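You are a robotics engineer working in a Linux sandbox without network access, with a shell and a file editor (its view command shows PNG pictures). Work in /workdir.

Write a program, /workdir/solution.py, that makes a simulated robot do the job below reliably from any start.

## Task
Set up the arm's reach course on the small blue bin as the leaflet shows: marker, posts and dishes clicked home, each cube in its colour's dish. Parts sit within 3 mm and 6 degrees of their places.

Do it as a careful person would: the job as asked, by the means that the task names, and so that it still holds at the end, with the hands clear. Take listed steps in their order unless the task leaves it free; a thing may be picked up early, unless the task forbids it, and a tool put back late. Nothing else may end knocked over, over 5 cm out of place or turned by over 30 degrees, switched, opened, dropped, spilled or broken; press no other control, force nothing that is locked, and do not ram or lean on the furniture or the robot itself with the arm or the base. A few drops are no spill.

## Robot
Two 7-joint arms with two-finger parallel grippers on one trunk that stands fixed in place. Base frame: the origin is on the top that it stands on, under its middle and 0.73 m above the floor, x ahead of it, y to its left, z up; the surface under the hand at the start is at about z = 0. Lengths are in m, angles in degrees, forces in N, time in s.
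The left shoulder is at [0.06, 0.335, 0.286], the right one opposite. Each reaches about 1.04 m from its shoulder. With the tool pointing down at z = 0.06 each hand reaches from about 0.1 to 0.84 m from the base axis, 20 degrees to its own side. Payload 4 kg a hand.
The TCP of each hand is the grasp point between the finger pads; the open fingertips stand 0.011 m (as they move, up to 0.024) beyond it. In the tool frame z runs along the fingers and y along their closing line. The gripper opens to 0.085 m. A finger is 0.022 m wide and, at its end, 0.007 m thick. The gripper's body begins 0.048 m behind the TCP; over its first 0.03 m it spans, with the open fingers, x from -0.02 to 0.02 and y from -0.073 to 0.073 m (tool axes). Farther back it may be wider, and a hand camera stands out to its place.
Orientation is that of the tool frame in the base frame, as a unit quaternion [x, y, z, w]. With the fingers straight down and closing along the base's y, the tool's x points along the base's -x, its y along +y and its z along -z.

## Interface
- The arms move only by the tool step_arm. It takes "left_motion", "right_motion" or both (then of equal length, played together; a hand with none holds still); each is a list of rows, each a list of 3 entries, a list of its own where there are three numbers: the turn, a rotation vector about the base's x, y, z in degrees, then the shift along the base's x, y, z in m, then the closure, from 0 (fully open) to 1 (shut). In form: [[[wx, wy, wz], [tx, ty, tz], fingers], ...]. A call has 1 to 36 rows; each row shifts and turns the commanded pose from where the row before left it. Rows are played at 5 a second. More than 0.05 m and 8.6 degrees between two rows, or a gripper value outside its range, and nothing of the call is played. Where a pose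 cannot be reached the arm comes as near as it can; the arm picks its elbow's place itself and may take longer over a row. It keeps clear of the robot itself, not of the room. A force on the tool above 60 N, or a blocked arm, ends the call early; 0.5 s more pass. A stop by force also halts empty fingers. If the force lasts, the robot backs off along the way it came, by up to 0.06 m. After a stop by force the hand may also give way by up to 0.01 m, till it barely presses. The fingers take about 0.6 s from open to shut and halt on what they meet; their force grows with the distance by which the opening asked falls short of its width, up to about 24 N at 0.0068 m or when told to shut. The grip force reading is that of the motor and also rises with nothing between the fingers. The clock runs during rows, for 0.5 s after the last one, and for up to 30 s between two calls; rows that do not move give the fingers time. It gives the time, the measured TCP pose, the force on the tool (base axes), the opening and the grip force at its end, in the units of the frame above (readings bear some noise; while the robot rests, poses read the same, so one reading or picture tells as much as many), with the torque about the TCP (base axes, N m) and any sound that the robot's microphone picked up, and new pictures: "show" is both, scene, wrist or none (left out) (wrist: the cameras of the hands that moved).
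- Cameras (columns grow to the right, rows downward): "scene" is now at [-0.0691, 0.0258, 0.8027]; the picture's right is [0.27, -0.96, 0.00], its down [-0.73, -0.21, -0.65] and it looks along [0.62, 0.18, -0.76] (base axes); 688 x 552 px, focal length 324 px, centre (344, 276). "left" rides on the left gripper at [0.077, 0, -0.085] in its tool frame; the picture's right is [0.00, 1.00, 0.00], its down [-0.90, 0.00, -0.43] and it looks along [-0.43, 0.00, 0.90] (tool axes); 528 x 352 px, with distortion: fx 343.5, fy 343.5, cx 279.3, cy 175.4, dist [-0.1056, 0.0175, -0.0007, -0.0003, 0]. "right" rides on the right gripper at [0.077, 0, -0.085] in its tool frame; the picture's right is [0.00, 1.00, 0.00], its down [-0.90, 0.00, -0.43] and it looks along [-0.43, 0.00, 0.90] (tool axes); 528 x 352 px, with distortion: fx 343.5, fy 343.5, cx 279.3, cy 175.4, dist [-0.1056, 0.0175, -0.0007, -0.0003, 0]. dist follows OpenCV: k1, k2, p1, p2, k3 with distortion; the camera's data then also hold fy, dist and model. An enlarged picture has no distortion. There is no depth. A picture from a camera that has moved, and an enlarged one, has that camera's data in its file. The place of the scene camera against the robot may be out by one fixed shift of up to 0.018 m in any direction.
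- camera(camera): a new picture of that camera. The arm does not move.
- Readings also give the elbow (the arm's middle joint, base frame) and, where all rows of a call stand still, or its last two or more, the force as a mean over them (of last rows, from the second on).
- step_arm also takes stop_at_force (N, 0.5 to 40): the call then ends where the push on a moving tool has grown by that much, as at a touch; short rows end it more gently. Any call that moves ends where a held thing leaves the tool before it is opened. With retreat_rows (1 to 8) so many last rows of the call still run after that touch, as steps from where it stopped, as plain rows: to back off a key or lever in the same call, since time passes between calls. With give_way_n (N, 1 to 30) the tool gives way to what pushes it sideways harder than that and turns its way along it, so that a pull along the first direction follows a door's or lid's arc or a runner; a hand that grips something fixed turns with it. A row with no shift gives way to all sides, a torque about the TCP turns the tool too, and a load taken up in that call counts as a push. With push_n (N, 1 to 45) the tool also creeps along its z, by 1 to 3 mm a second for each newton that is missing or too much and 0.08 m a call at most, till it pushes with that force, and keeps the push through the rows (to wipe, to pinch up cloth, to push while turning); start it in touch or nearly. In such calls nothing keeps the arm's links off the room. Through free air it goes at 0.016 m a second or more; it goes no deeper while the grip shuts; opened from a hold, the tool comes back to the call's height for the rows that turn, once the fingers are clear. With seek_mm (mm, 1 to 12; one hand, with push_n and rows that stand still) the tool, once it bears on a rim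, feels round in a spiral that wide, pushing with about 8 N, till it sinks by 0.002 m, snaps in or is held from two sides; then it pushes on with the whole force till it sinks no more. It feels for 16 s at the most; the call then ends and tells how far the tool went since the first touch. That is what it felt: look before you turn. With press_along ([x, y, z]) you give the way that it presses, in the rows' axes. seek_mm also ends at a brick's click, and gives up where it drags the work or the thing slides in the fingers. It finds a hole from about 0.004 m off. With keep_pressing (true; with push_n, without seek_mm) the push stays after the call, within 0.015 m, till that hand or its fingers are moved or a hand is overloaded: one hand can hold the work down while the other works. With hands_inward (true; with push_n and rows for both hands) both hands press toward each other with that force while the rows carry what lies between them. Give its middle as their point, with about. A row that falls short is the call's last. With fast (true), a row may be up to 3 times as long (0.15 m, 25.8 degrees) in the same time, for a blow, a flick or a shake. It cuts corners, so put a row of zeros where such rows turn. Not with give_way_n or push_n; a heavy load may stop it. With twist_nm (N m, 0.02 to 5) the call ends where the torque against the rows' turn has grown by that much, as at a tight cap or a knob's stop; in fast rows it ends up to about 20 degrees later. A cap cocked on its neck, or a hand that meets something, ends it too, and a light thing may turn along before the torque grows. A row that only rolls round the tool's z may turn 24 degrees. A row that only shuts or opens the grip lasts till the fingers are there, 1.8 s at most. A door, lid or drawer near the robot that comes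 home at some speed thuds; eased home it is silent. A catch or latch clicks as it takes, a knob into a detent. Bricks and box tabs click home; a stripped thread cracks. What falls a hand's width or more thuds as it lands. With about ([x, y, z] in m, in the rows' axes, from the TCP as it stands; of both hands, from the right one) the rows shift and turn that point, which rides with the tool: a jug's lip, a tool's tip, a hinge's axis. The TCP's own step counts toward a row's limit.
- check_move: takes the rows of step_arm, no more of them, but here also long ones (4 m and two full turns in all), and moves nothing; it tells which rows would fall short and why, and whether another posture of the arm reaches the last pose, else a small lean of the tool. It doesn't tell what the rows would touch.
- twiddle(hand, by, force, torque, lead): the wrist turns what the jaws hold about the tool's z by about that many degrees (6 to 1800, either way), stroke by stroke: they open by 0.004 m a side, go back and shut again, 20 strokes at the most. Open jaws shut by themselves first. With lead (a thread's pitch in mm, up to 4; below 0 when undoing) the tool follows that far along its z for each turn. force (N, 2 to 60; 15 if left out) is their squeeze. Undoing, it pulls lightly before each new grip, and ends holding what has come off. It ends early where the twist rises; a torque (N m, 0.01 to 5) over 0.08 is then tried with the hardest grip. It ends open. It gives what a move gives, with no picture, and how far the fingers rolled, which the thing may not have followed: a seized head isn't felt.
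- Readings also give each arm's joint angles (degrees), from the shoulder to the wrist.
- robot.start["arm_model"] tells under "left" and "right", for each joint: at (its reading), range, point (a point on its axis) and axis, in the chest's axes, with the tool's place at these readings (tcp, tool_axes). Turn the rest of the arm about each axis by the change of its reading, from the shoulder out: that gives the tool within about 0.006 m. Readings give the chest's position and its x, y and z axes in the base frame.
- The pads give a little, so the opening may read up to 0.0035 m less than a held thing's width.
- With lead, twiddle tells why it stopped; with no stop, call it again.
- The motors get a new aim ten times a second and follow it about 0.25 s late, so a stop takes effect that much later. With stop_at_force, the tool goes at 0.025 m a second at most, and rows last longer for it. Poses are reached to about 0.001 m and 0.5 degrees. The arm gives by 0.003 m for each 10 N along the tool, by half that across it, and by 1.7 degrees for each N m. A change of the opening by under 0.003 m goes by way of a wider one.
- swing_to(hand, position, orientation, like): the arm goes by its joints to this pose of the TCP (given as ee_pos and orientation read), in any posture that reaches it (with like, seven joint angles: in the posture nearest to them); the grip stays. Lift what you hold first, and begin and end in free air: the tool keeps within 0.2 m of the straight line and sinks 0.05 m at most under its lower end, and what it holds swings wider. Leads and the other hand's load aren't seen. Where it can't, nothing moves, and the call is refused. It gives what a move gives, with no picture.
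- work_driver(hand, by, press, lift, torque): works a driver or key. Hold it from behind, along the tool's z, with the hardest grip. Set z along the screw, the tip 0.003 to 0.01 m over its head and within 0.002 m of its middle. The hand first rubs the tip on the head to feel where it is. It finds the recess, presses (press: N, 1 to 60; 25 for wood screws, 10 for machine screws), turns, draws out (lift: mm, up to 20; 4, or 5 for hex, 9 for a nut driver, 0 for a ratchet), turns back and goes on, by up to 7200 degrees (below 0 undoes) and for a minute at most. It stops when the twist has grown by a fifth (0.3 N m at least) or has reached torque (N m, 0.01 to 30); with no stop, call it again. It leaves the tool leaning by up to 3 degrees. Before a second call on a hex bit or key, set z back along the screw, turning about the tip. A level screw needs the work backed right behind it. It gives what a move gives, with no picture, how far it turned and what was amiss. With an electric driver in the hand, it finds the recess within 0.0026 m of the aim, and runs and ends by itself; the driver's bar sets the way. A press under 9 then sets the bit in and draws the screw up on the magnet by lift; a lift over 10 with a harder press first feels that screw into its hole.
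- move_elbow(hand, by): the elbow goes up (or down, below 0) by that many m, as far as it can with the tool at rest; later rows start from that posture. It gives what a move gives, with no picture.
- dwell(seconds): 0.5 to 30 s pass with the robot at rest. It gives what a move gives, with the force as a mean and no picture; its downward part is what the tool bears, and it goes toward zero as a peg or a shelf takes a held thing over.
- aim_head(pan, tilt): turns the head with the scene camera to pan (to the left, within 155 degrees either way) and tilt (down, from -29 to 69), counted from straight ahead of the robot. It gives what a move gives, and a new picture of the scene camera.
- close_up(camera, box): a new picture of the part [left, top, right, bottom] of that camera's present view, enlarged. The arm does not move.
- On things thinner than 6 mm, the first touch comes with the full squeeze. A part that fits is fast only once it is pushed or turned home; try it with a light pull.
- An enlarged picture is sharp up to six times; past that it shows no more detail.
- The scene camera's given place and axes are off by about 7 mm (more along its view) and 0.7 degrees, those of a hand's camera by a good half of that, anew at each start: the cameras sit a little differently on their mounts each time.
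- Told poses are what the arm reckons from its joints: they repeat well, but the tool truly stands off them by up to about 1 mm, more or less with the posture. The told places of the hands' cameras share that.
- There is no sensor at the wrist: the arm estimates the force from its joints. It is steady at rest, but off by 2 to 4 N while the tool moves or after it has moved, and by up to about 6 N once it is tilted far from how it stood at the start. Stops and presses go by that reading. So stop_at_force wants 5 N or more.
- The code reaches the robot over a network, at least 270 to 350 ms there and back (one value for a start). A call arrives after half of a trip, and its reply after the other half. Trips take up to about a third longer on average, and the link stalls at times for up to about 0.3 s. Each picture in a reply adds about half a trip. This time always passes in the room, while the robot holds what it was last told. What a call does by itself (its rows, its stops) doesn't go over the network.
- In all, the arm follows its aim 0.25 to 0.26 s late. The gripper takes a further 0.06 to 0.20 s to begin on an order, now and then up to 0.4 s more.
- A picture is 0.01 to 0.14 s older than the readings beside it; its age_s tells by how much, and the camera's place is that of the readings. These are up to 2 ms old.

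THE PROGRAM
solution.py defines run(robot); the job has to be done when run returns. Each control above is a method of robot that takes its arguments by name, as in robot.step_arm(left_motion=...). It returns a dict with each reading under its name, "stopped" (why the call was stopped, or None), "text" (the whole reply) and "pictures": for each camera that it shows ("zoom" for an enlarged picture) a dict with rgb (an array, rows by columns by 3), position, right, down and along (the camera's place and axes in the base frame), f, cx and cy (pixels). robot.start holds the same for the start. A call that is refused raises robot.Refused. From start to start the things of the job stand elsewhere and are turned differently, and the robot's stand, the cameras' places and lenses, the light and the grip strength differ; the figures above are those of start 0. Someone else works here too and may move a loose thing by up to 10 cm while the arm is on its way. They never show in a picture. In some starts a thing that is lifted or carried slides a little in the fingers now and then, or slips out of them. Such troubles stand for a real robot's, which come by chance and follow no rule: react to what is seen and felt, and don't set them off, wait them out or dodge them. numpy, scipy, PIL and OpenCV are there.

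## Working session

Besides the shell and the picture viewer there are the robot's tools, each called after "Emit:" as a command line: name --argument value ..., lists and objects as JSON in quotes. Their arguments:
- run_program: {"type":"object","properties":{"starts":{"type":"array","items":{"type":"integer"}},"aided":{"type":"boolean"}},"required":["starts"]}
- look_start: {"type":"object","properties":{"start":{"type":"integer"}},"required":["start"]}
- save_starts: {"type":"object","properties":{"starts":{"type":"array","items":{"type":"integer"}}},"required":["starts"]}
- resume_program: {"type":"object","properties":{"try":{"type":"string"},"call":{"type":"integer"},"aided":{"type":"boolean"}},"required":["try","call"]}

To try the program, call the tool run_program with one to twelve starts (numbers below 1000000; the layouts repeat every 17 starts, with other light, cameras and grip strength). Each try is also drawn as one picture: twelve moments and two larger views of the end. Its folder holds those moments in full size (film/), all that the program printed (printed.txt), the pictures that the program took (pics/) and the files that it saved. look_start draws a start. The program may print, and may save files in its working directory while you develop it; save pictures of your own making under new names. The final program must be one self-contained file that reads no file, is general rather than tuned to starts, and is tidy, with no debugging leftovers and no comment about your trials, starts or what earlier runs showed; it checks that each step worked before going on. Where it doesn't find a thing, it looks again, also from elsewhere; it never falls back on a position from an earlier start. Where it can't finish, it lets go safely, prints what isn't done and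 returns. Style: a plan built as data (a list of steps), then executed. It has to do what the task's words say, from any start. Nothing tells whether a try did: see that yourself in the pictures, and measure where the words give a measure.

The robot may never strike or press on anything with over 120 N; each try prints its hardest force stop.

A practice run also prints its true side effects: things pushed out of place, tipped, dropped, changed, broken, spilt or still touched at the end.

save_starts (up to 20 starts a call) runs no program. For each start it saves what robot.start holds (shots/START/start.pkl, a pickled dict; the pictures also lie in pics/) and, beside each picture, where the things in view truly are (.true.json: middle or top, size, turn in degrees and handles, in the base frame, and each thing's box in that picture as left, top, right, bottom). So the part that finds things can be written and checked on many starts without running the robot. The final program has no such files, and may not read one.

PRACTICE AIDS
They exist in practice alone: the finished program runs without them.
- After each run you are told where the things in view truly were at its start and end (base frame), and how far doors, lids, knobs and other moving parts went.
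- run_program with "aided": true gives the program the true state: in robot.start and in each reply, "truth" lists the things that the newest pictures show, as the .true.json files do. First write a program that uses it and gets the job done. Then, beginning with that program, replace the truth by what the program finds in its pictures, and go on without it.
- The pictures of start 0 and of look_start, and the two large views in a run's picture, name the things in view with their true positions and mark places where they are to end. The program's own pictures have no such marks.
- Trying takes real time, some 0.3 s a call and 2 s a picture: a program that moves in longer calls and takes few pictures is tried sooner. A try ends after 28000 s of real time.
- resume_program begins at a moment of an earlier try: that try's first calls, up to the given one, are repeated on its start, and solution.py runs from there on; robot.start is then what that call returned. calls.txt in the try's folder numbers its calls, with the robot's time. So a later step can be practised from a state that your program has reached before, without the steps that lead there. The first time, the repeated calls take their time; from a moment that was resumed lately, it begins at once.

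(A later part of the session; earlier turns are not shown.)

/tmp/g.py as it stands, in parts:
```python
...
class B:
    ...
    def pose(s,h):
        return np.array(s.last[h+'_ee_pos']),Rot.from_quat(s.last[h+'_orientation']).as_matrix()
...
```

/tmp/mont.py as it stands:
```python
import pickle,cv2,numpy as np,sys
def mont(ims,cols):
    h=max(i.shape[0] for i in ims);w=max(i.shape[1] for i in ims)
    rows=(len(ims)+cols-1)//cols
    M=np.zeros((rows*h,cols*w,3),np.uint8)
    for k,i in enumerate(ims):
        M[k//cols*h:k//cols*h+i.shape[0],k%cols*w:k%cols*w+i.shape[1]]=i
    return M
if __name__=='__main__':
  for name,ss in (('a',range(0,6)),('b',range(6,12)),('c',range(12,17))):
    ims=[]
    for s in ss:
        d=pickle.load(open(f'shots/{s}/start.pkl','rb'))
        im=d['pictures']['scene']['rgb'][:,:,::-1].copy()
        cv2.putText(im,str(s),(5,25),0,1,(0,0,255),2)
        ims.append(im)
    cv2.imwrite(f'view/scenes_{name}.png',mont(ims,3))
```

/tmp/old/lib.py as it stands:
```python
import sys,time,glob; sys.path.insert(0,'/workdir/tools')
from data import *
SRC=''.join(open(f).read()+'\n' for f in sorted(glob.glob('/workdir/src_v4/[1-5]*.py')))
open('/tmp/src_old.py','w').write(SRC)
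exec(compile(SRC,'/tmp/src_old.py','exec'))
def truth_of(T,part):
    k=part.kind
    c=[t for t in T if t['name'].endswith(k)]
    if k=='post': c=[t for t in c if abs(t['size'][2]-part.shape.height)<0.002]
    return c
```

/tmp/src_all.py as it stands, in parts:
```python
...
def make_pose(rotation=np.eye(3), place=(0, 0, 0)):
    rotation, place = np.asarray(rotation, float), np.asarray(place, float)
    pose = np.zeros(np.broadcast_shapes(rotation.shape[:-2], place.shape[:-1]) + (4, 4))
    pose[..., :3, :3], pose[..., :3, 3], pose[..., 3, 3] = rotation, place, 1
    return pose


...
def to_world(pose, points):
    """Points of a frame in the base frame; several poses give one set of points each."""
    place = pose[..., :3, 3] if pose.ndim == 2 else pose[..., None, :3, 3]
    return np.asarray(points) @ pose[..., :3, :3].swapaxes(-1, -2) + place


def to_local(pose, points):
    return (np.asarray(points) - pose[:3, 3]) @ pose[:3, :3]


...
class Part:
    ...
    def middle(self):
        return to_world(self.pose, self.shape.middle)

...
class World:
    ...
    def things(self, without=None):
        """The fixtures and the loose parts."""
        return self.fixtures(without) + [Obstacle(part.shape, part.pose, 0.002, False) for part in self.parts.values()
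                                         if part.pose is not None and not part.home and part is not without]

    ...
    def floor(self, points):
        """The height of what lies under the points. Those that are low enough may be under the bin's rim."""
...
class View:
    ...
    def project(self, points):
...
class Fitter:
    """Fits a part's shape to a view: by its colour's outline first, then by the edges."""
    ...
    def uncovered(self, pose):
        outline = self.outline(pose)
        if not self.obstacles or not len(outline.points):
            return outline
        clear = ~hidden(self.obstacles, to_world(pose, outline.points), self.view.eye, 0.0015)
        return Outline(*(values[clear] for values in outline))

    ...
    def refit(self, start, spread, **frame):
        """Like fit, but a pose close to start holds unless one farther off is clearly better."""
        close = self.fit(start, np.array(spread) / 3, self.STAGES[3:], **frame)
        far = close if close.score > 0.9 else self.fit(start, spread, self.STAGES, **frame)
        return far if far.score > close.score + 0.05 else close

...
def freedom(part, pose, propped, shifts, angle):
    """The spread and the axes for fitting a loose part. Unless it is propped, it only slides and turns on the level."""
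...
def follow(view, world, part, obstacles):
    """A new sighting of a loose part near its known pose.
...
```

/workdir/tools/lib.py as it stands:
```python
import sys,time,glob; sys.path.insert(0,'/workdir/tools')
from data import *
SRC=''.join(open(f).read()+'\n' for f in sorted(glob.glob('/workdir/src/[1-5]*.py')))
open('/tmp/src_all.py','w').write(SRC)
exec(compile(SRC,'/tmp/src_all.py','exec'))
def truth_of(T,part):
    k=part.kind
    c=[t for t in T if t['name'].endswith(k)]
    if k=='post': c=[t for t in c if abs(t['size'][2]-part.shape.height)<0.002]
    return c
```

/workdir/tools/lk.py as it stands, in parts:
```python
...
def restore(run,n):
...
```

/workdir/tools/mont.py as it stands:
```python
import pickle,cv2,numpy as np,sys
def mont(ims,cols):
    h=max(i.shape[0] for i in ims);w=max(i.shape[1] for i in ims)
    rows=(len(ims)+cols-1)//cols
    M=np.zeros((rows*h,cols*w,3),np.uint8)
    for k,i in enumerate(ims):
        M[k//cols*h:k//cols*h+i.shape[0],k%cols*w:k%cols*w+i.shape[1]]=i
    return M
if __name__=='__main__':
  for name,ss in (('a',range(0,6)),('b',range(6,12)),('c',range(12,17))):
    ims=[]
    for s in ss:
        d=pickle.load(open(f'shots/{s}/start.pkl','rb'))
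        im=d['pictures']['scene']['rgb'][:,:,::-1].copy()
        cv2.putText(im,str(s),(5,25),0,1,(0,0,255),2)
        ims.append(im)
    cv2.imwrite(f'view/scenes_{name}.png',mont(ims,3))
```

```bash
cd /workdir && f(){ echo "--- $1 $2"; grep -v "   plate\|   sits\|   base\|   pushed\|noted\|parts" runs/019_start$1/log.txt | grep -B$3 -A$4 "look$2 " | cut -c1-190; }; f 26 014 8 3; f 26 022 8 2;  f 26 037 8 3; f 58 104 12 3; f 67 038 12 3;  f 67 060 10 3
```

```text
--- 26 014
 115.5  move pink post left lean-114 cost8.9 spare32 SIDE [ 0.34 -0.04  0.03] tilt 90->90 cpu27
 130.4   look012 #44
 130.4    aim ok s0.81 at[0.453, 0.188, 0.008] err[-1.1, -0.7, -0.5] tilt90.0/90 moved [0.2, 0.5, 0.0]
 134.9   look013 #46
 134.9    aim ok s0.85 at[0.453, 0.188, 0.008] err[-0.9, -0.7, -0.5] tilt90.0/90 moved [0.2, -0.0, 0.0]
 139.4    closed 0.0144 24.8 [-2.3, -1.2, 9.1]
 140.8    LOST pink post score0.85
 140.8 !! SETBACK the pink post slipped out of the fingers
 147.5   look014 #53
 147.5  move pink post left lean-131 cost4.6 spare-15 SIDE [0.45 0.16 0.03] tilt 100->100 propped cpu40
 160.9    closed 0.0 20.2 [-0.6, 1.1, 1.1]
 164.3   look015 #56
--- 26 022
 205.3    aim REPLAN s0.83 at[0.475, 0.148, 0.009] err[5.3, -1.1, 1.7] tilt78.9/90 moved [4.3, -0.7, -1.2]
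 205.3  move pink post left lean58 cost5.3 spare12 SIDE [ 0.34 -0.04  0.04] tilt 79->79 propped cpu59
 215.7   look020 #73
 215.7    aim ok s0.83 at[0.475, 0.148, 0.009] err[5.4, -0.9, 1.7] tilt78.3/90 moved [0.1, 0.2, -0.0]
 220.5   look021 #75
 220.5    aim ok s0.84 at[0.476, 0.148, 0.009] err[5.5, -1.0, 1.7] tilt80.5/90 moved [0.1, -0.1, -0.1]
 224.6    closed 0.0148 24.8 [0.7, 0.2, 2.3]
 241.5  move pink post left lean40 cost1.5 spare16 SIDE [ 0.39 -0.03  0.07] tilt 79->0 cpu61
 246.7   look022 #86
 246.7    aim REPLAN s0.68 at[0.341, -0.036, 0.008] err[1.6, -0.9, 0.5] tilt90.0/90 moved [-2.0, -3.9, -6.6]
 246.7  move pink post left lean70 cost2.4 spare16 SIDE [ 0.28 -0.11  0.06] tilt 90->0 cpu62
--- 26 037
 373.3  move pink post left lean84 cost7.2 spare12 SIDE [0.29 0.09 0.03] tilt 90->90 cpu86
 387.2   look035 #141
 387.2    aim ok s0.78 at[0.389, 0.212, 0.008] err[-0.4, -1.1, 0.5] tilt90.0/90 moved [-0.1, -0.3, 0.0]
 392.0   look036 #143
 392.0    aim ok s0.82 at[0.389, 0.212, 0.008] err[-0.5, -1.1, 0.5] tilt90.0/90 moved [-0.1, -0.0, 0.0]
 395.7    closed 0.0127 25.1 [0.9, 0.0, 4.9]
 397.1    LOST pink post score0.82
 397.1 !! SETBACK the pink post slipped out of the fingers
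 405.5   look037 #150
 405.5  move pink post left lean87 cost6.4 spare12 SIDE [0.25 0.09 0.03] tilt 90->90 cpu99
 433.3   look038 #155
 433.3    aim ok s0.80 at[0.391, 0.232, 0.008] err[1.7, -0.7, -0.5] tilt90.0/90 moved [1.0, 0.2, 0.0]
--- 58 104
 888.5 == take orange post #338 cpu155
 892.7   look100 #340
 892.7  move orange post right lean-20 cost4.5 spare9  cpu158
 906.0   look101 #344
 906.0    aim REPLAN s0.75 at[0.451, 0.211, 0.045] err[-1.4, -0.6, -9.0] tilt0.0/20 moved [6.7, 7.4, 6.0]
 906.0  move orange post right lean-19 cost5.5 spare12 SIDE [0.3  0.09 0.05] tilt 0->0 cpu181
 932.5   look102 #347
 932.5    aim ok s0.75 at[0.451, 0.212, 0.045] err[-0.9, -0.4, -9.0] tilt0.0/20 moved [0.6, 0.2, 0.0]
 939.2   look103 #349
 939.2    aim ok s0.75 at[0.453, 0.213, 0.045] err[0.8, 1.5, -9.0] tilt0.0/20 moved [1.7, 1.9, 0.0]
 945.1    closed 0.0148 35.7 [1.2, 2.7, 2.1]
 964.8  move orange post right lean-20 cost0.8 spare16  cpu186
 968.9   look104 #360
 968.9    LOST orange post score0.30
 968.9    aim REPLAN s0.69 at[0.324, 0.099, 0.008] err[-1.0, 0.1, -0.5] tilt90.0/90 moved [16.1, 11.0, -32.5]
 968.9  move orange post right lean-60 cost5.0 spare16 SIDE [0.35 0.04 0.05] tilt 90->0 cpu189
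--- 67 038
 405.6 == toss #132 cpu75
 418.3    LOST pink post score0.98
 418.3 !! TOSSED pink post [-0.141 -0.116 -0.103]
 418.3 == take pink post #137 cpu75
 422.4   look035 #139
 422.4  move pink post right lean-52 cost5.5 spare12 SIDE [0.31 0.07 0.05] tilt 27->27 propped cpu100
 452.7   look036 #142
 452.7    aim ok s0.92 at[0.517, 0.134, 0.058] err[0.5, 1.9, -1.2] tilt25.4/25 moved [-0.2, -3.7, 6.5]
 457.3   look037 #144
 457.3    aim ok s0.93 at[0.516, 0.134, 0.058] err[-0.2, 1.6, -1.0] tilt24.2/25 moved [-0.7, -0.3, 0.3]
 461.5    closed 0.0147 37.1 [0.8, 1.1, 3.0]
 480.1  move pink post right lean10 cost1.2 spare16 SIDE [0.39 0.   0.07] tilt 27->0 cpu103
 490.8   look038 #156
 490.8    aim REPLAN s0.73 at[0.336, 0.069, 0.008] err[0.1, 1.7, -0.5] tilt90.0/90 moved [8.3, 0.5, -36.6]
 490.8  move pink post right lean70 cost3.6 spare16 SIDE [0.37 0.02 0.06] tilt 90->0 cpu104
 495.1   look039 #159
--- 67 060
 665.9   look057 #233
 665.9  move orange post right lean65 cost7.0 spare22 SIDE [0.37 0.04 0.03] tilt 90->90 cpu127
 684.2   look058 #237
 684.2    aim REPLAN s0.75 at[0.525, 0.129, 0.008] err[-0.9, 0.9, -0.5] tilt90.0/90 moved [-0.1, -0.3, -0.0]
 684.2  move orange post right lean115 cost7.1 spare12 SIDE [0.37 0.04 0.03] tilt 90->90 cpu136
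 709.1   look059 #243
 709.1    aim ok s0.81 at[0.526, 0.128, 0.008] err[-0.3, 0.4, -0.5] tilt90.0/90 moved [0.5, -0.5, 0.0]
 713.8    #244 step_arm {'stop_at_force': 8} stopped in row 5 (right hand): the force on the tool changed by as much as was asked; the  heard None [] F [1.5, 0.6, 1.7] w 0.0275
 713.8 !! SETBACK the hand was stopped on its way
 717.3  move orange post right lean-41 cost9.3 spare22 SIDE [0.33 0.11 0.03] tilt 90->90 cpu144
 738.3   look060 #251
 738.3    aim ok s0.81 at[0.527, 0.129, 0.008] err[0.6, 0.6, -0.5] tilt90.0/90 moved [0.9, 0.2, 0.0]
 743.1   look061 #253
 743.1    aim ok s0.81 at[0.526, 0.129, 0.008] err[0.4, 1.2, -0.5] tilt90.0/90 moved [-0.2, 0.6, 0.0]
```

```bash
cd /workdir && OMP_NUM_THREADS=1 python3 tools/lk.py view/a.png 3 1 019_start26 13 14 21 36 37 019_start58 103 104 019_start67 37 38
```

```text
(no output)
```

View /workdir/view/a.png

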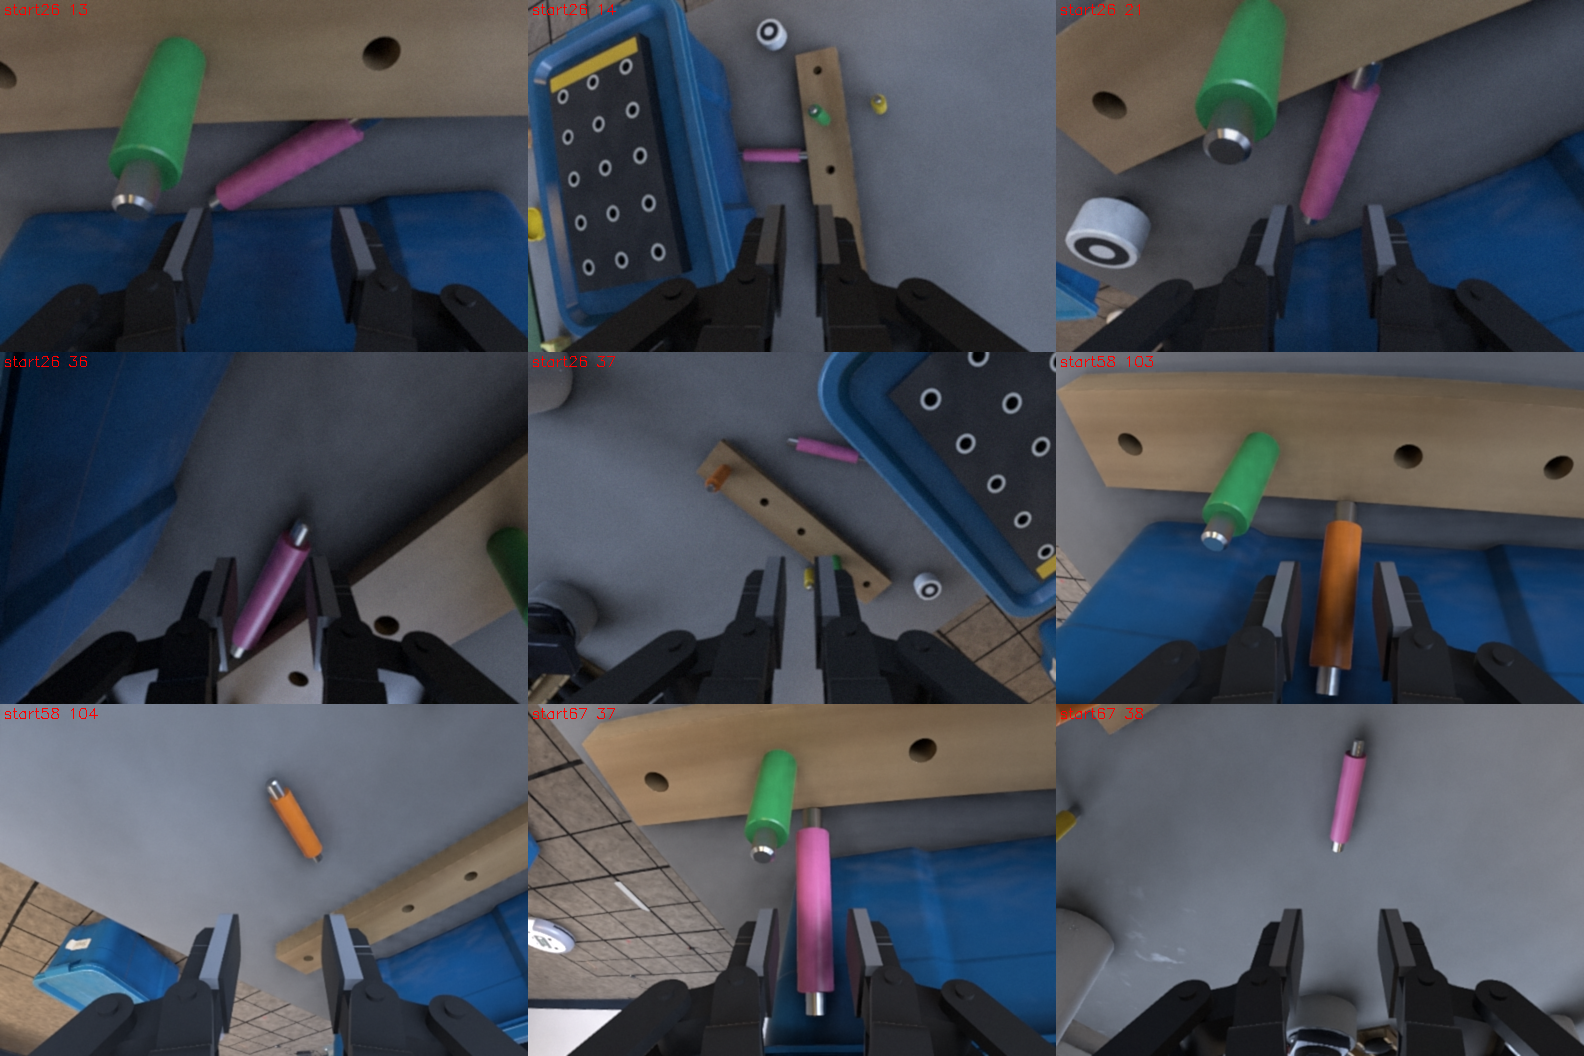

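```bash
cd /workdir && grep -B1 "^ 216.3\|^ 222.2\|^ 707.5\|^ 712.0\|^ 729.8\|^ 457.6" runs/019_start58/log.txt | grep look; cat > /tmp/w5.py <<'E'
import sys,time; sys.path.insert(0,'/workdir/tools')
from lk import *
ims=[]
for run,name,n in eval(sys.argv[1]):
    J,d=restore(run,n); W=J.world; p=W.parts[name]; v=d['view']
    t=truth_of(d['truth'],p)[0]
    true=make_pose(place=np.array(t['centre'])-[0,0,p.shape.height/2])
    obs=W.things(without=p)
    im=cv2.resize(d['pic']['rgb'][...,::-1].copy(),None,fx=2,fy=2,interpolation=cv2.INTER_CUBIC)
    F=Fitter(v,p,to_world(true,p.shape.middle),obs)
    s=F.refit(true,**freedom(p,true,False,[0.004]*3,6))
    f=follow(v,W,p,obs) if p.pose is not None else None
    print(run,n,'truth',t['centre'],t['tilt'],'holder-local',to_local(W.holder.pose,t['centre']).round(3),'fit at truth %.2f %.2f tint %.2f'%(s.score,s.alone,s.tint),'before',p.middle.round(3),'floor',W.floor(p.middle),'follow %.2f %.2f'%(f.score,f.alone),f.pose[:3,3].round(3))
    for pose,c in((s.pose,(0,255,0)),):
        o=F.uncovered(pose)
        for q in v.project(to_world(pose,o.points)): cv2.circle(im,tuple(np.int32(q*2+.5).tolist()),1,c,-1)
    m=v.project(to_world(true,p.shape.middle))*2; x,y=int(np.clip(m[0]-200,0,656)),int(np.clip(m[1]-220,0,264))
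    ims.append(im[y:y+440,x:x+400])
cv2.imwrite('/workdir/view/a.png',mont(ims,3))
E
N=$(grep -B1 "^ 216.3\|^ 222.2\|^ 707.5\|^ 712.0\|^ 729.8\|^ 457.6" runs/019_start58/log.txt | grep -o "look[0-9]*" | sed 's/look0*//' | uniq | tr '\n' ' '); echo $N; set -- $N; OMP_NUM_THREADS=1 python3 /tmp/w5.py "[('019_start58','pink post',$1),('019_start58','pink post',$2),('019_start58','pink post',$3),('019_start58','orange post',$4),('019_start58','orange post',$5),('019_start58','orange post',$6)]"
```

```text
 216.3   look024 #79
 222.2   look025 #81
 457.6   look059 #162
 707.5   look081 #261
 712.0   look082 #263
 729.8   look085 #272
24 25 59 81 82 85
019_start58 24 truth [0.464, 0.174, 0.064] 0 holder-local [ 0.021 -0.058  0.064] fit at truth 0.90 1.00 tint 1.00 before [0.471 0.179 0.047] floor 0.0 follow 0.62 1.00 [0.476 0.188 0.   ]
019_start58 25 truth [0.464, 0.174, 0.064] 0 holder-local [ 0.021 -0.058  0.064] fit at truth 0.83 1.00 tint 1.00 before [0.47  0.179 0.047] floor 0.0 follow 0.55 0.97 [0.468 0.177 0.   ]
019_start58 59 truth [0.464, 0.174, 0.064] 0 holder-local [ 0.022 -0.06   0.064] fit at truth 0.46 1.00 tint 1.00 before [0.463 0.174 0.053] floor 0.018 follow 0.48 1.00 [0.463 0.174 0.018]
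019_start58 81 truth [0.353, 0.285, 0.057] 0 holder-local [0.02  0.099 0.057] fit at truth 0.85 1.00 tint 1.00 before [0.355 0.285 0.046] floor 0.018 follow 0.84 1.00 [0.351 0.285 0.018]
019_start58 82 truth [0.353, 0.285, 0.057] 0 holder-local [0.022 0.098 0.057] fit at truth 0.49 1.00 tint 1.00 before [0.351 0.285 0.058] floor 0.018 follow 0.48 1.00 [0.351 0.284 0.018]
019_start58 85 truth [0.353, 0.285, 0.057] 0 holder-local [0.021 0.098 0.057] fit at truth 0.37 1.00 tint 1.00 before [0.352 0.285 0.058] floor 0.018 follow 0.33 1.00 [0.351 0.284 0.018]
```

View /workdir/view/a.png

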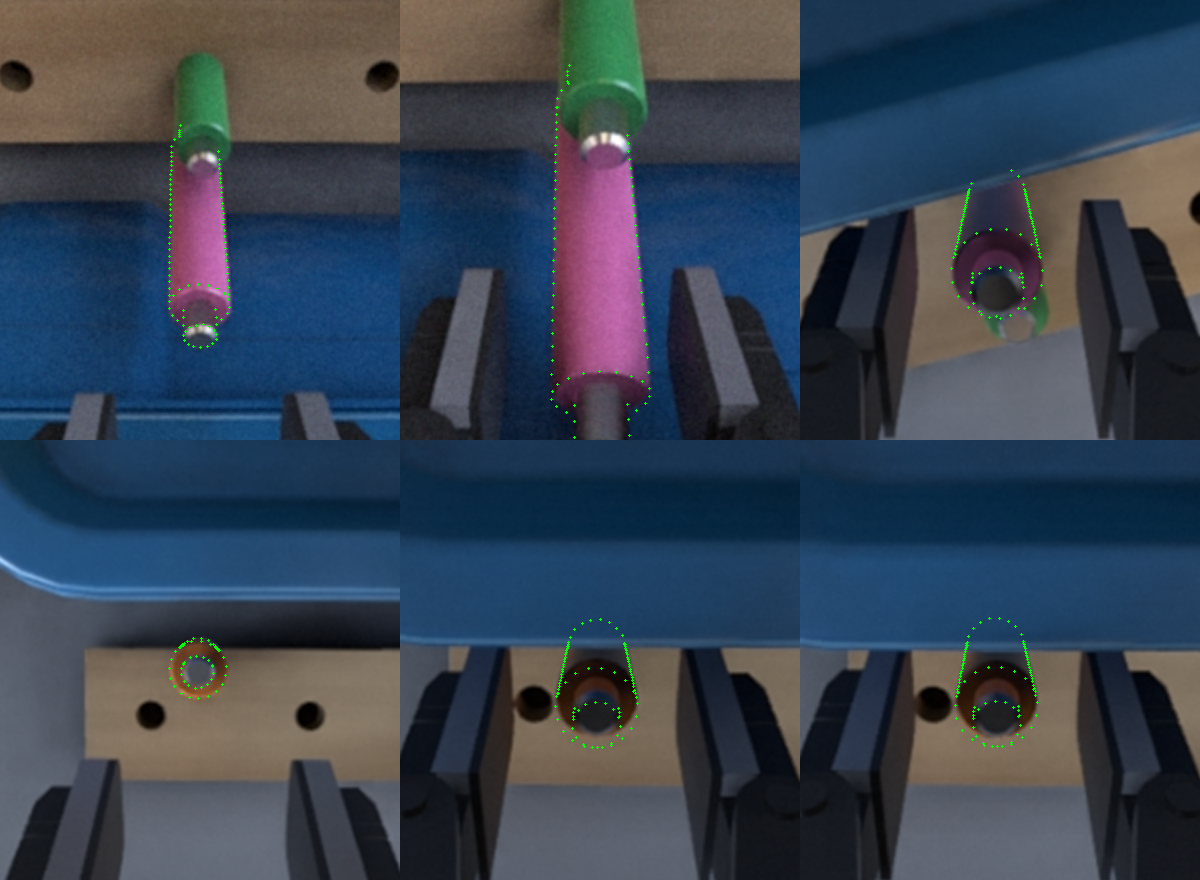

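```bash
cd /workdir && grep -c "spare-15" runs/019_*/log.txt; grep -v "   plate\|   sits\|   base\|   pushed\|noted\|parts" runs/019_start64/log.txt | sed -n 12,215p | sed 's/ moved.*//' | awk '/ look[0-9]+ #/{l=$2; next} {print substr($0,1,125), (/aim/?l:"")}'
```

```text
runs/019_start26/log.txt:1
runs/019_start58/log.txt:0
runs/019_start64/log.txt:2
runs/019_start67/log.txt:1
  72.7 == take pink post #25 cpu20 
  72.7  move pink post left lean0 cost0.4 spare16  cpu21 
  81.6    aim ok s0.95 at[0.439, 0.092, 0.052] err[0.2, 0.1, 0.0] tilt0.0/0 look010
  86.6    aim ok s0.96 at[0.439, 0.092, 0.052] err[0.4, -0.3, 0.0] tilt0.0/0 look011
  91.0    closed 0.0147 38.6 [-0.2, -0.3, 0.4] 
  91.0 !! RESULT pink post 0 True 18 
  91.0 == toss #33 cpu22 
 102.2    LOST pink post score0.96 
 102.2 !! TOSSED pink post [-0.185  0.079 -0.103] 
 102.2 == take pink post #38 cpu22 
 105.0    LOST yellow post score0.89 
 105.0  move pink post left lean-110 cost7.3 spare16 SIDE [0.23 0.12 0.03] tilt 90->90 cpu26 
 119.8    aim ok s0.80 at[0.415, 0.203, 0.008] err[0.2, 0.2, -0.5] tilt90.0/90 look014
 124.6    aim REPLAN s0.87 at[0.416, 0.206, 0.008] err[1.1, 2.7, -0.5] tilt90.0/90 look015
 127.4  move pink post left lean73 cost4.7 spare12 SIDE [0.23 0.04 0.03] tilt 90->90 cpu32 
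 136.5    aim REPLAN s0.87 at[0.416, 0.204, 0.008] err[0.9, 0.6, -0.5] tilt90.0/90 look016
 136.5  move pink post left lean-110 cost6.8 spare16 SIDE [0.23 0.12 0.03] tilt 90->90 cpu34 
 141.3    aim ok s0.87 at[0.415, 0.203, 0.008] err[0.3, 0.3, -0.5] tilt90.0/90 look017
 146.1    aim REPLAN s0.88 at[0.416, 0.206, 0.008] err[1.3, 2.5, -0.5] tilt90.0/90 look018
 149.2  move pink post left lean77 cost5.3 spare22 SIDE [0.25 0.01 0.03] tilt 90->90 cpu40 
 157.7    aim REPLAN s0.88 at[0.416, 0.204, 0.008] err[0.6, 0.5, -0.5] tilt90.0/90 look019
 157.7  move pink post left lean-110 cost6.8 spare16 SIDE [0.23 0.12 0.03] tilt 90->90 cpu41 
 162.5    aim ok s0.88 at[0.416, 0.203, 0.008] err[0.5, 0.2, -0.5] tilt90.0/90 look020
 167.3    aim REPLAN s0.88 at[0.416, 0.205, 0.008] err[1.3, 2.5, -0.5] tilt90.0/90 look021
 170.1 !! SETBACK the pink post was not where it had been seen 
 174.0  move pink post left lean74 cost4.0 spare12 SIDE [0.25 0.02 0.03] tilt 90->90 cpu47 
 183.4    aim REPLAN s0.88 at[0.416, 0.203, 0.008] err[0.5, 0.2, -0.5] tilt90.0/90 look022
 183.4  move pink post left lean-110 cost6.8 spare16 SIDE [0.23 0.12 0.03] tilt 90->90 cpu48 
 188.0    aim ok s0.88 at[0.416, 0.204, 0.008] err[0.6, 0.8, -0.5] tilt90.0/90 look023
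 192.8    aim REPLAN s0.90 at[0.416, 0.206, 0.008] err[1.4, 2.5, -0.5] tilt90.0/90 look024
 195.7  move pink post left lean73 cost4.8 spare22 SIDE [0.23 0.11 0.03] tilt 90->90 cpu55 
 204.6    aim REPLAN s0.90 at[0.416, 0.203, 0.008] err[0.6, 0.2, -0.5] tilt90.0/90 look025
 204.6  move pink post left lean-110 cost6.7 spare16 SIDE [0.23 0.12 0.03] tilt 90->90 cpu56 
 209.8    aim ok s0.90 at[0.415, 0.203, 0.008] err[0.4, 0.3, -0.5] tilt90.0/90 look026
 214.6    aim REPLAN s0.90 at[0.416, 0.206, 0.008] err[1.4, 2.5, -0.5] tilt90.0/90 look027
 217.2  move pink post left lean68 cost5.6 spare32 SIDE [0.23 0.12 0.03] tilt 90->90 cpu62 
 225.7    aim REPLAN s0.90 at[0.416, 0.204, 0.008] err[0.6, 0.6, -0.5] tilt90.0/90 look028
 225.7 !! SETBACK the pink post was not where it had been seen 
 230.4  move pink post left lean-110 cost6.8 spare16 SIDE [0.23 0.12 0.03] tilt 90->90 cpu63 
 234.7    aim ok s0.90 at[0.416, 0.204, 0.008] err[0.5, 0.5, -0.5] tilt90.0/90 look029
 239.5    aim REPLAN s0.90 at[0.416, 0.206, 0.008] err[1.4, 2.7, -0.5] tilt90.0/90 look030
 242.4  move pink post left lean66 cost4.9 spare12 SIDE [0.23 0.12 0.03] tilt 90->90 cpu70 
 250.8    aim ok s0.90 at[0.416, 0.206, 0.008] err[1.4, 2.7, -0.5] tilt90.0/90 look031
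 255.6    aim ok s0.90 at[0.417, 0.206, 0.008] err[1.6, 2.8, -0.5] tilt90.0/90 look032
 259.9    closed 0.0151 38.7 [0.0, -0.9, -0.6] 
 277.9  move pink post left lean70 cost2.9 spare16 SIDE [0.19 0.02 0.06] tilt 90->0 cpu72 
 281.0    aim REPLAN s0.82 at[0.233, 0.125, 0.007] err[-0.1, 0.7, -0.6] tilt90.0/90 look033
 281.0  move pink post right lean70 cost5.3 spare16 SIDE [0.25 0.11 0.06] tilt 90->0 cpu72 
 342.9 calibrated right [-2.3, -0.5, -10.0] [ 0.11 -0.26  0.29] sag 0.4 plate [0.59   0.2289 0.133 ] 45.23 
 355.8    aim ok s0.85 at[0.233, 0.124, 0.007] err[-0.1, -0.2, -0.6] tilt90.0/90 look038
 360.4    aim ok s0.85 at[0.233, 0.123, 0.007] err[0.4, -0.8, -0.6] tilt90.0/90 look039
 364.5    closed 0.0147 39.0 [0.8, -0.4, 0.2] 
 388.1  move pink post right lean20 cost0.9 spare16  cpu75 
 393.2    aim ok s0.98 at[0.228, 0.125, 0.046] err[-0.4, -0.9, 0.0] tilt0.0/0 look040
 397.7    aim ok s0.98 at[0.228, 0.125, 0.046] err[-0.2, -0.7, 0.0] tilt0.0/0 look041
 401.7    closed 0.0147 39.2 [-1.9, -1.2, 0.7] 
 401.7 !! RESULT pink post 1 True 300 
 401.7 == toss #151 cpu75 
 413.9    LOST pink post score0.98 
 413.9 !! TOSSED pink post [-0.172 -0.084 -0.103] 
 413.9 == take pink post #156 cpu75 
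 416.4  move pink post right lean-104 cost5.6 spare12 SIDE [0.27 0.04 0.03] tilt 90->90 cpu87 
 444.7    aim ok s0.92 at[0.539, 0.088, 0.008] err[-0.9, -1.6, -0.5] tilt90.0/90 look044
 449.7    aim ok s0.92 at[0.539, 0.089, 0.008] err[-1.1, -1.5, -0.5] tilt90.0/90 look045
 454.1    closed 0.0147 38.5 [-0.2, -2.2, 0.2] 
 471.9  move pink post right lean70 cost3.0 spare16 SIDE [0.18 0.13 0.06] tilt 90->0 cpu89 
 482.2    aim ok s0.78 at[0.251, 0.057, 0.008] err[0.9, -0.6, 0.5] tilt90.0/90 look046
 486.9    aim ok s0.89 at[0.251, 0.058, 0.008] err[0.9, -0.5, 0.5] tilt90.0/90 look047
 491.0    closed 0.0147 38.6 [-0.5, 0.9, 2.3] 
 514.2  move pink post right lean20 cost0.9 spare16  cpu91 
 519.4    aim ok s0.97 at[0.165, 0.142, 0.046] err[-0.4, -1.1, 0.0] tilt0.0/0 look048
 523.9    aim ok s0.97 at[0.165, 0.142, 0.046] err[0.2, -0.9, 0.0] tilt0.0/0 look049
 528.0    closed 0.0147 38.6 [-1.1, -1.0, -0.2] 
 528.0 !! RESULT pink post 2 True 114 
 528.0 == toss #196 cpu91 
 539.8    LOST pink post score0.97 
 539.8 !! TOSSED pink post [-0.185  0.096 -0.103] 
 539.8 == take pink post #201 cpu91 
 541.6  move pink post right lean70 cost4.1 spare12 SIDE [0.24 0.06 0.03] tilt 90->90 cpu102 
 558.8    aim ok s0.79 at[0.419, 0.191, 0.008] err[-6.4, -6.0, -0.5] tilt90.0/90 look052
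 563.9    aim REPLAN s0.82 at[0.426, 0.198, 0.008] err[1.1, 0.6, -0.5] tilt90.0/90 look053
 566.9  move pink post right lean69 cost2.1 spare-15 SIDE [0.43 0.19 0.03] tilt 90->90 cpu111 
 576.3    closed 0.0 27.7 [1.7, 0.7, 0.7] 
 579.9    aim ok s0.82 at[0.426, 0.198, 0.008] err[1.1, 0.8, -0.5] tilt90.0/90 look054
 586.0    aim REPLAN s0.82 at[0.425, 0.196, 0.008] err[-0.4, -0.5, -0.5] tilt90.0/90 look055
 590.7  move pink post right lean140 cost10.5 spare22 SIDE [0.23 0.12 0.03] tilt 90->90 cpu121 
 608.7    aim REPLAN s0.83 at[0.426, 0.197, 0.008] err[1.2, 0.3, -0.5] tilt90.0/90 look056
 608.7  move pink post right lean-42 cost10.1 spare22 SIDE [0.24 0.23 0.03] tilt 90->90 cpu128 
 618.2    aim REPLAN s0.84 at[0.425, 0.196, 0.008] err[-0.2, -0.7, -0.5] tilt90.0/90 look057
 618.2  move pink post right lean142 cost9.3 spare32 SIDE [0.26 0.06 0.03] tilt 90->90 cpu135 
 628.6    aim REPLAN s0.85 at[0.426, 0.198, 0.008] err[1.1, 0.6, -0.5] tilt90.0/90 look058
 628.6 !! SETBACK the pink post was not where it had been seen 
 633.5  move pink post right lean-33 cost9.4 spare32 SIDE [0.22 0.13 0.03] tilt 90->90 cpu142 
 643.8    aim REPLAN s0.85 at[0.425, 0.196, 0.008] err[-0.0, -0.6, -0.5] tilt90.0/90 look059
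 643.8  move pink post right lean139 cost10.7 spare12 SIDE [0.25 0.07 0.03] tilt 90->90 cpu149 
 654.2    aim REPLAN s0.85 at[0.426, 0.197, 0.008] err[1.4, 0.2, -0.5] tilt90.0/90 look060
 654.2  move pink post right lean70 cost3.1 spare-15 SIDE [0.38 0.23 0.03] tilt 90->90 cpu159 
 666.0    closed 0.0 31.1 [0.4, -2.1, 0.4] 
 678.0    aim ok s0.85 at[0.426, 0.197, 0.008] err[1.0, 0.5, -0.5] tilt90.0/90 look061
 683.4    aim REPLAN s0.85 at[0.424, 0.196, 0.008] err[-0.7, -1.0, -0.5] tilt90.0/90 look062
 687.8  move pink post right lean-133 cost9.3 spare22 SIDE [0.21 0.12 0.03] tilt 90->90 cpu168 
 708.4    aim REPLAN s0.86 at[0.426, 0.198, 0.008] err[0.9, 1.1, -0.5] tilt90.0/90 look063
 708.4  move pink post right lean-39 cost10.0 spare32 SIDE [0.24 0.24 0.03] tilt 90->90 cpu174 
 730.0    aim ok s0.86 at[0.426, 0.197, 0.008] err[1.3, 0.3, -0.5] tilt90.0/90 look064
 734.9    aim REPLAN s0.86 at[0.425, 0.196, 0.008] err[0.5, -0.8, -0.5] tilt90.0/90 look065
 737.7 !! SETBACK the pink post was not where it had been seen 
 742.3  move pink post right lean142 cost10.1 spare32 SIDE [ 0.27 -0.03  0.03] tilt 90->90 cpu181 
 752.6    aim REPLAN s0.89 at[0.426, 0.197, 0.008] err[1.3, 0.4, -0.5] tilt90.0/90 look066
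 752.6  move pink post right lean-37 cost9.5 spare32 SIDE [0.22 0.14 0.03] tilt 90->90 cpu188 
 761.7    aim ok s0.89 at[0.426, 0.198, 0.008] err[1.4, 0.6, -0.5] tilt90.0/90 look067
 766.8    aim ok s0.89 at[0.427, 0.197, 0.008] err[1.7, 0.4, -0.5] tilt90.0/90 look068
 771.3    closed 0.0147 38.7 [-0.2, -1.6, 1.6] 
 790.0  move pink post right lean50 cost4.4 spare16 SIDE [0.23 0.13 0.07] tilt 90->0 cpu190 
 802.8    LOST pink post score0.30 
 802.8    aim REPLAN s0.79 at[0.215, 0.15, 0.008] err[0.1, -1.7, 0.5] tilt90.0/90 look069
 802.8  move pink post right lean-80 cost3.5 spare16 SIDE [0.21 0.06 0.03] tilt 90->90 cpu193 
 815.4    aim ok s0.85 at[0.215, 0.15, 0.008] err[-0.2, -1.6, 0.5] tilt90.0/90 look070
 820.0    aim ok s0.85 at[0.215, 0.15, 0.008] err[0.2, -1.9, 0.5] tilt90.0/90 look071
 824.1    closed 0.0147 38.7 [-1.0, 1.5, 1.4] 
 839.8  move pink post right lean70 cost2.9 spare16 SIDE [0.21 0.15 0.06] tilt 90->0 cpu194 
 852.3    aim ok s0.84 at[0.209, 0.057, 0.008] err[0.5, -0.8, 0.5] tilt90.0/90 look072
 856.9    aim ok s0.84 at[0.21, 0.057, 0.008] err[0.8, -0.9, 0.5] tilt90.0/90 look073
 861.0    closed 0.0147 38.6 [0.5, 2.1, 1.7] 
 883.5  move pink post right lean20 cost0.9 spare16  cpu196 
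 888.4    aim ok s0.97 at[0.186, 0.164, 0.046] err[-1.0, -1.0, 0.0] tilt0.0/0 look074
 893.0    aim ok s0.97 at[0.187, 0.164, 0.046] err[-0.4, -0.6, 0.0] tilt0.0/0 look075
 897.0    closed 0.0147 39.5 [-1.4, -0.7, 3.0] 
 897.0 !! RESULT pink post 3 True 357 
 897.0 == toss #316 cpu196 
 909.3    LOST pink post score0.97 
 909.3 !! TOSSED pink post [-0.185  0.104 -0.103] 
 909.3 == take pink post #321 cpu196 
 911.3  move pink post right lean-108 cost4.5 spare12 SIDE [0.22 0.25 0.03] tilt 90->90 cpu206 
```

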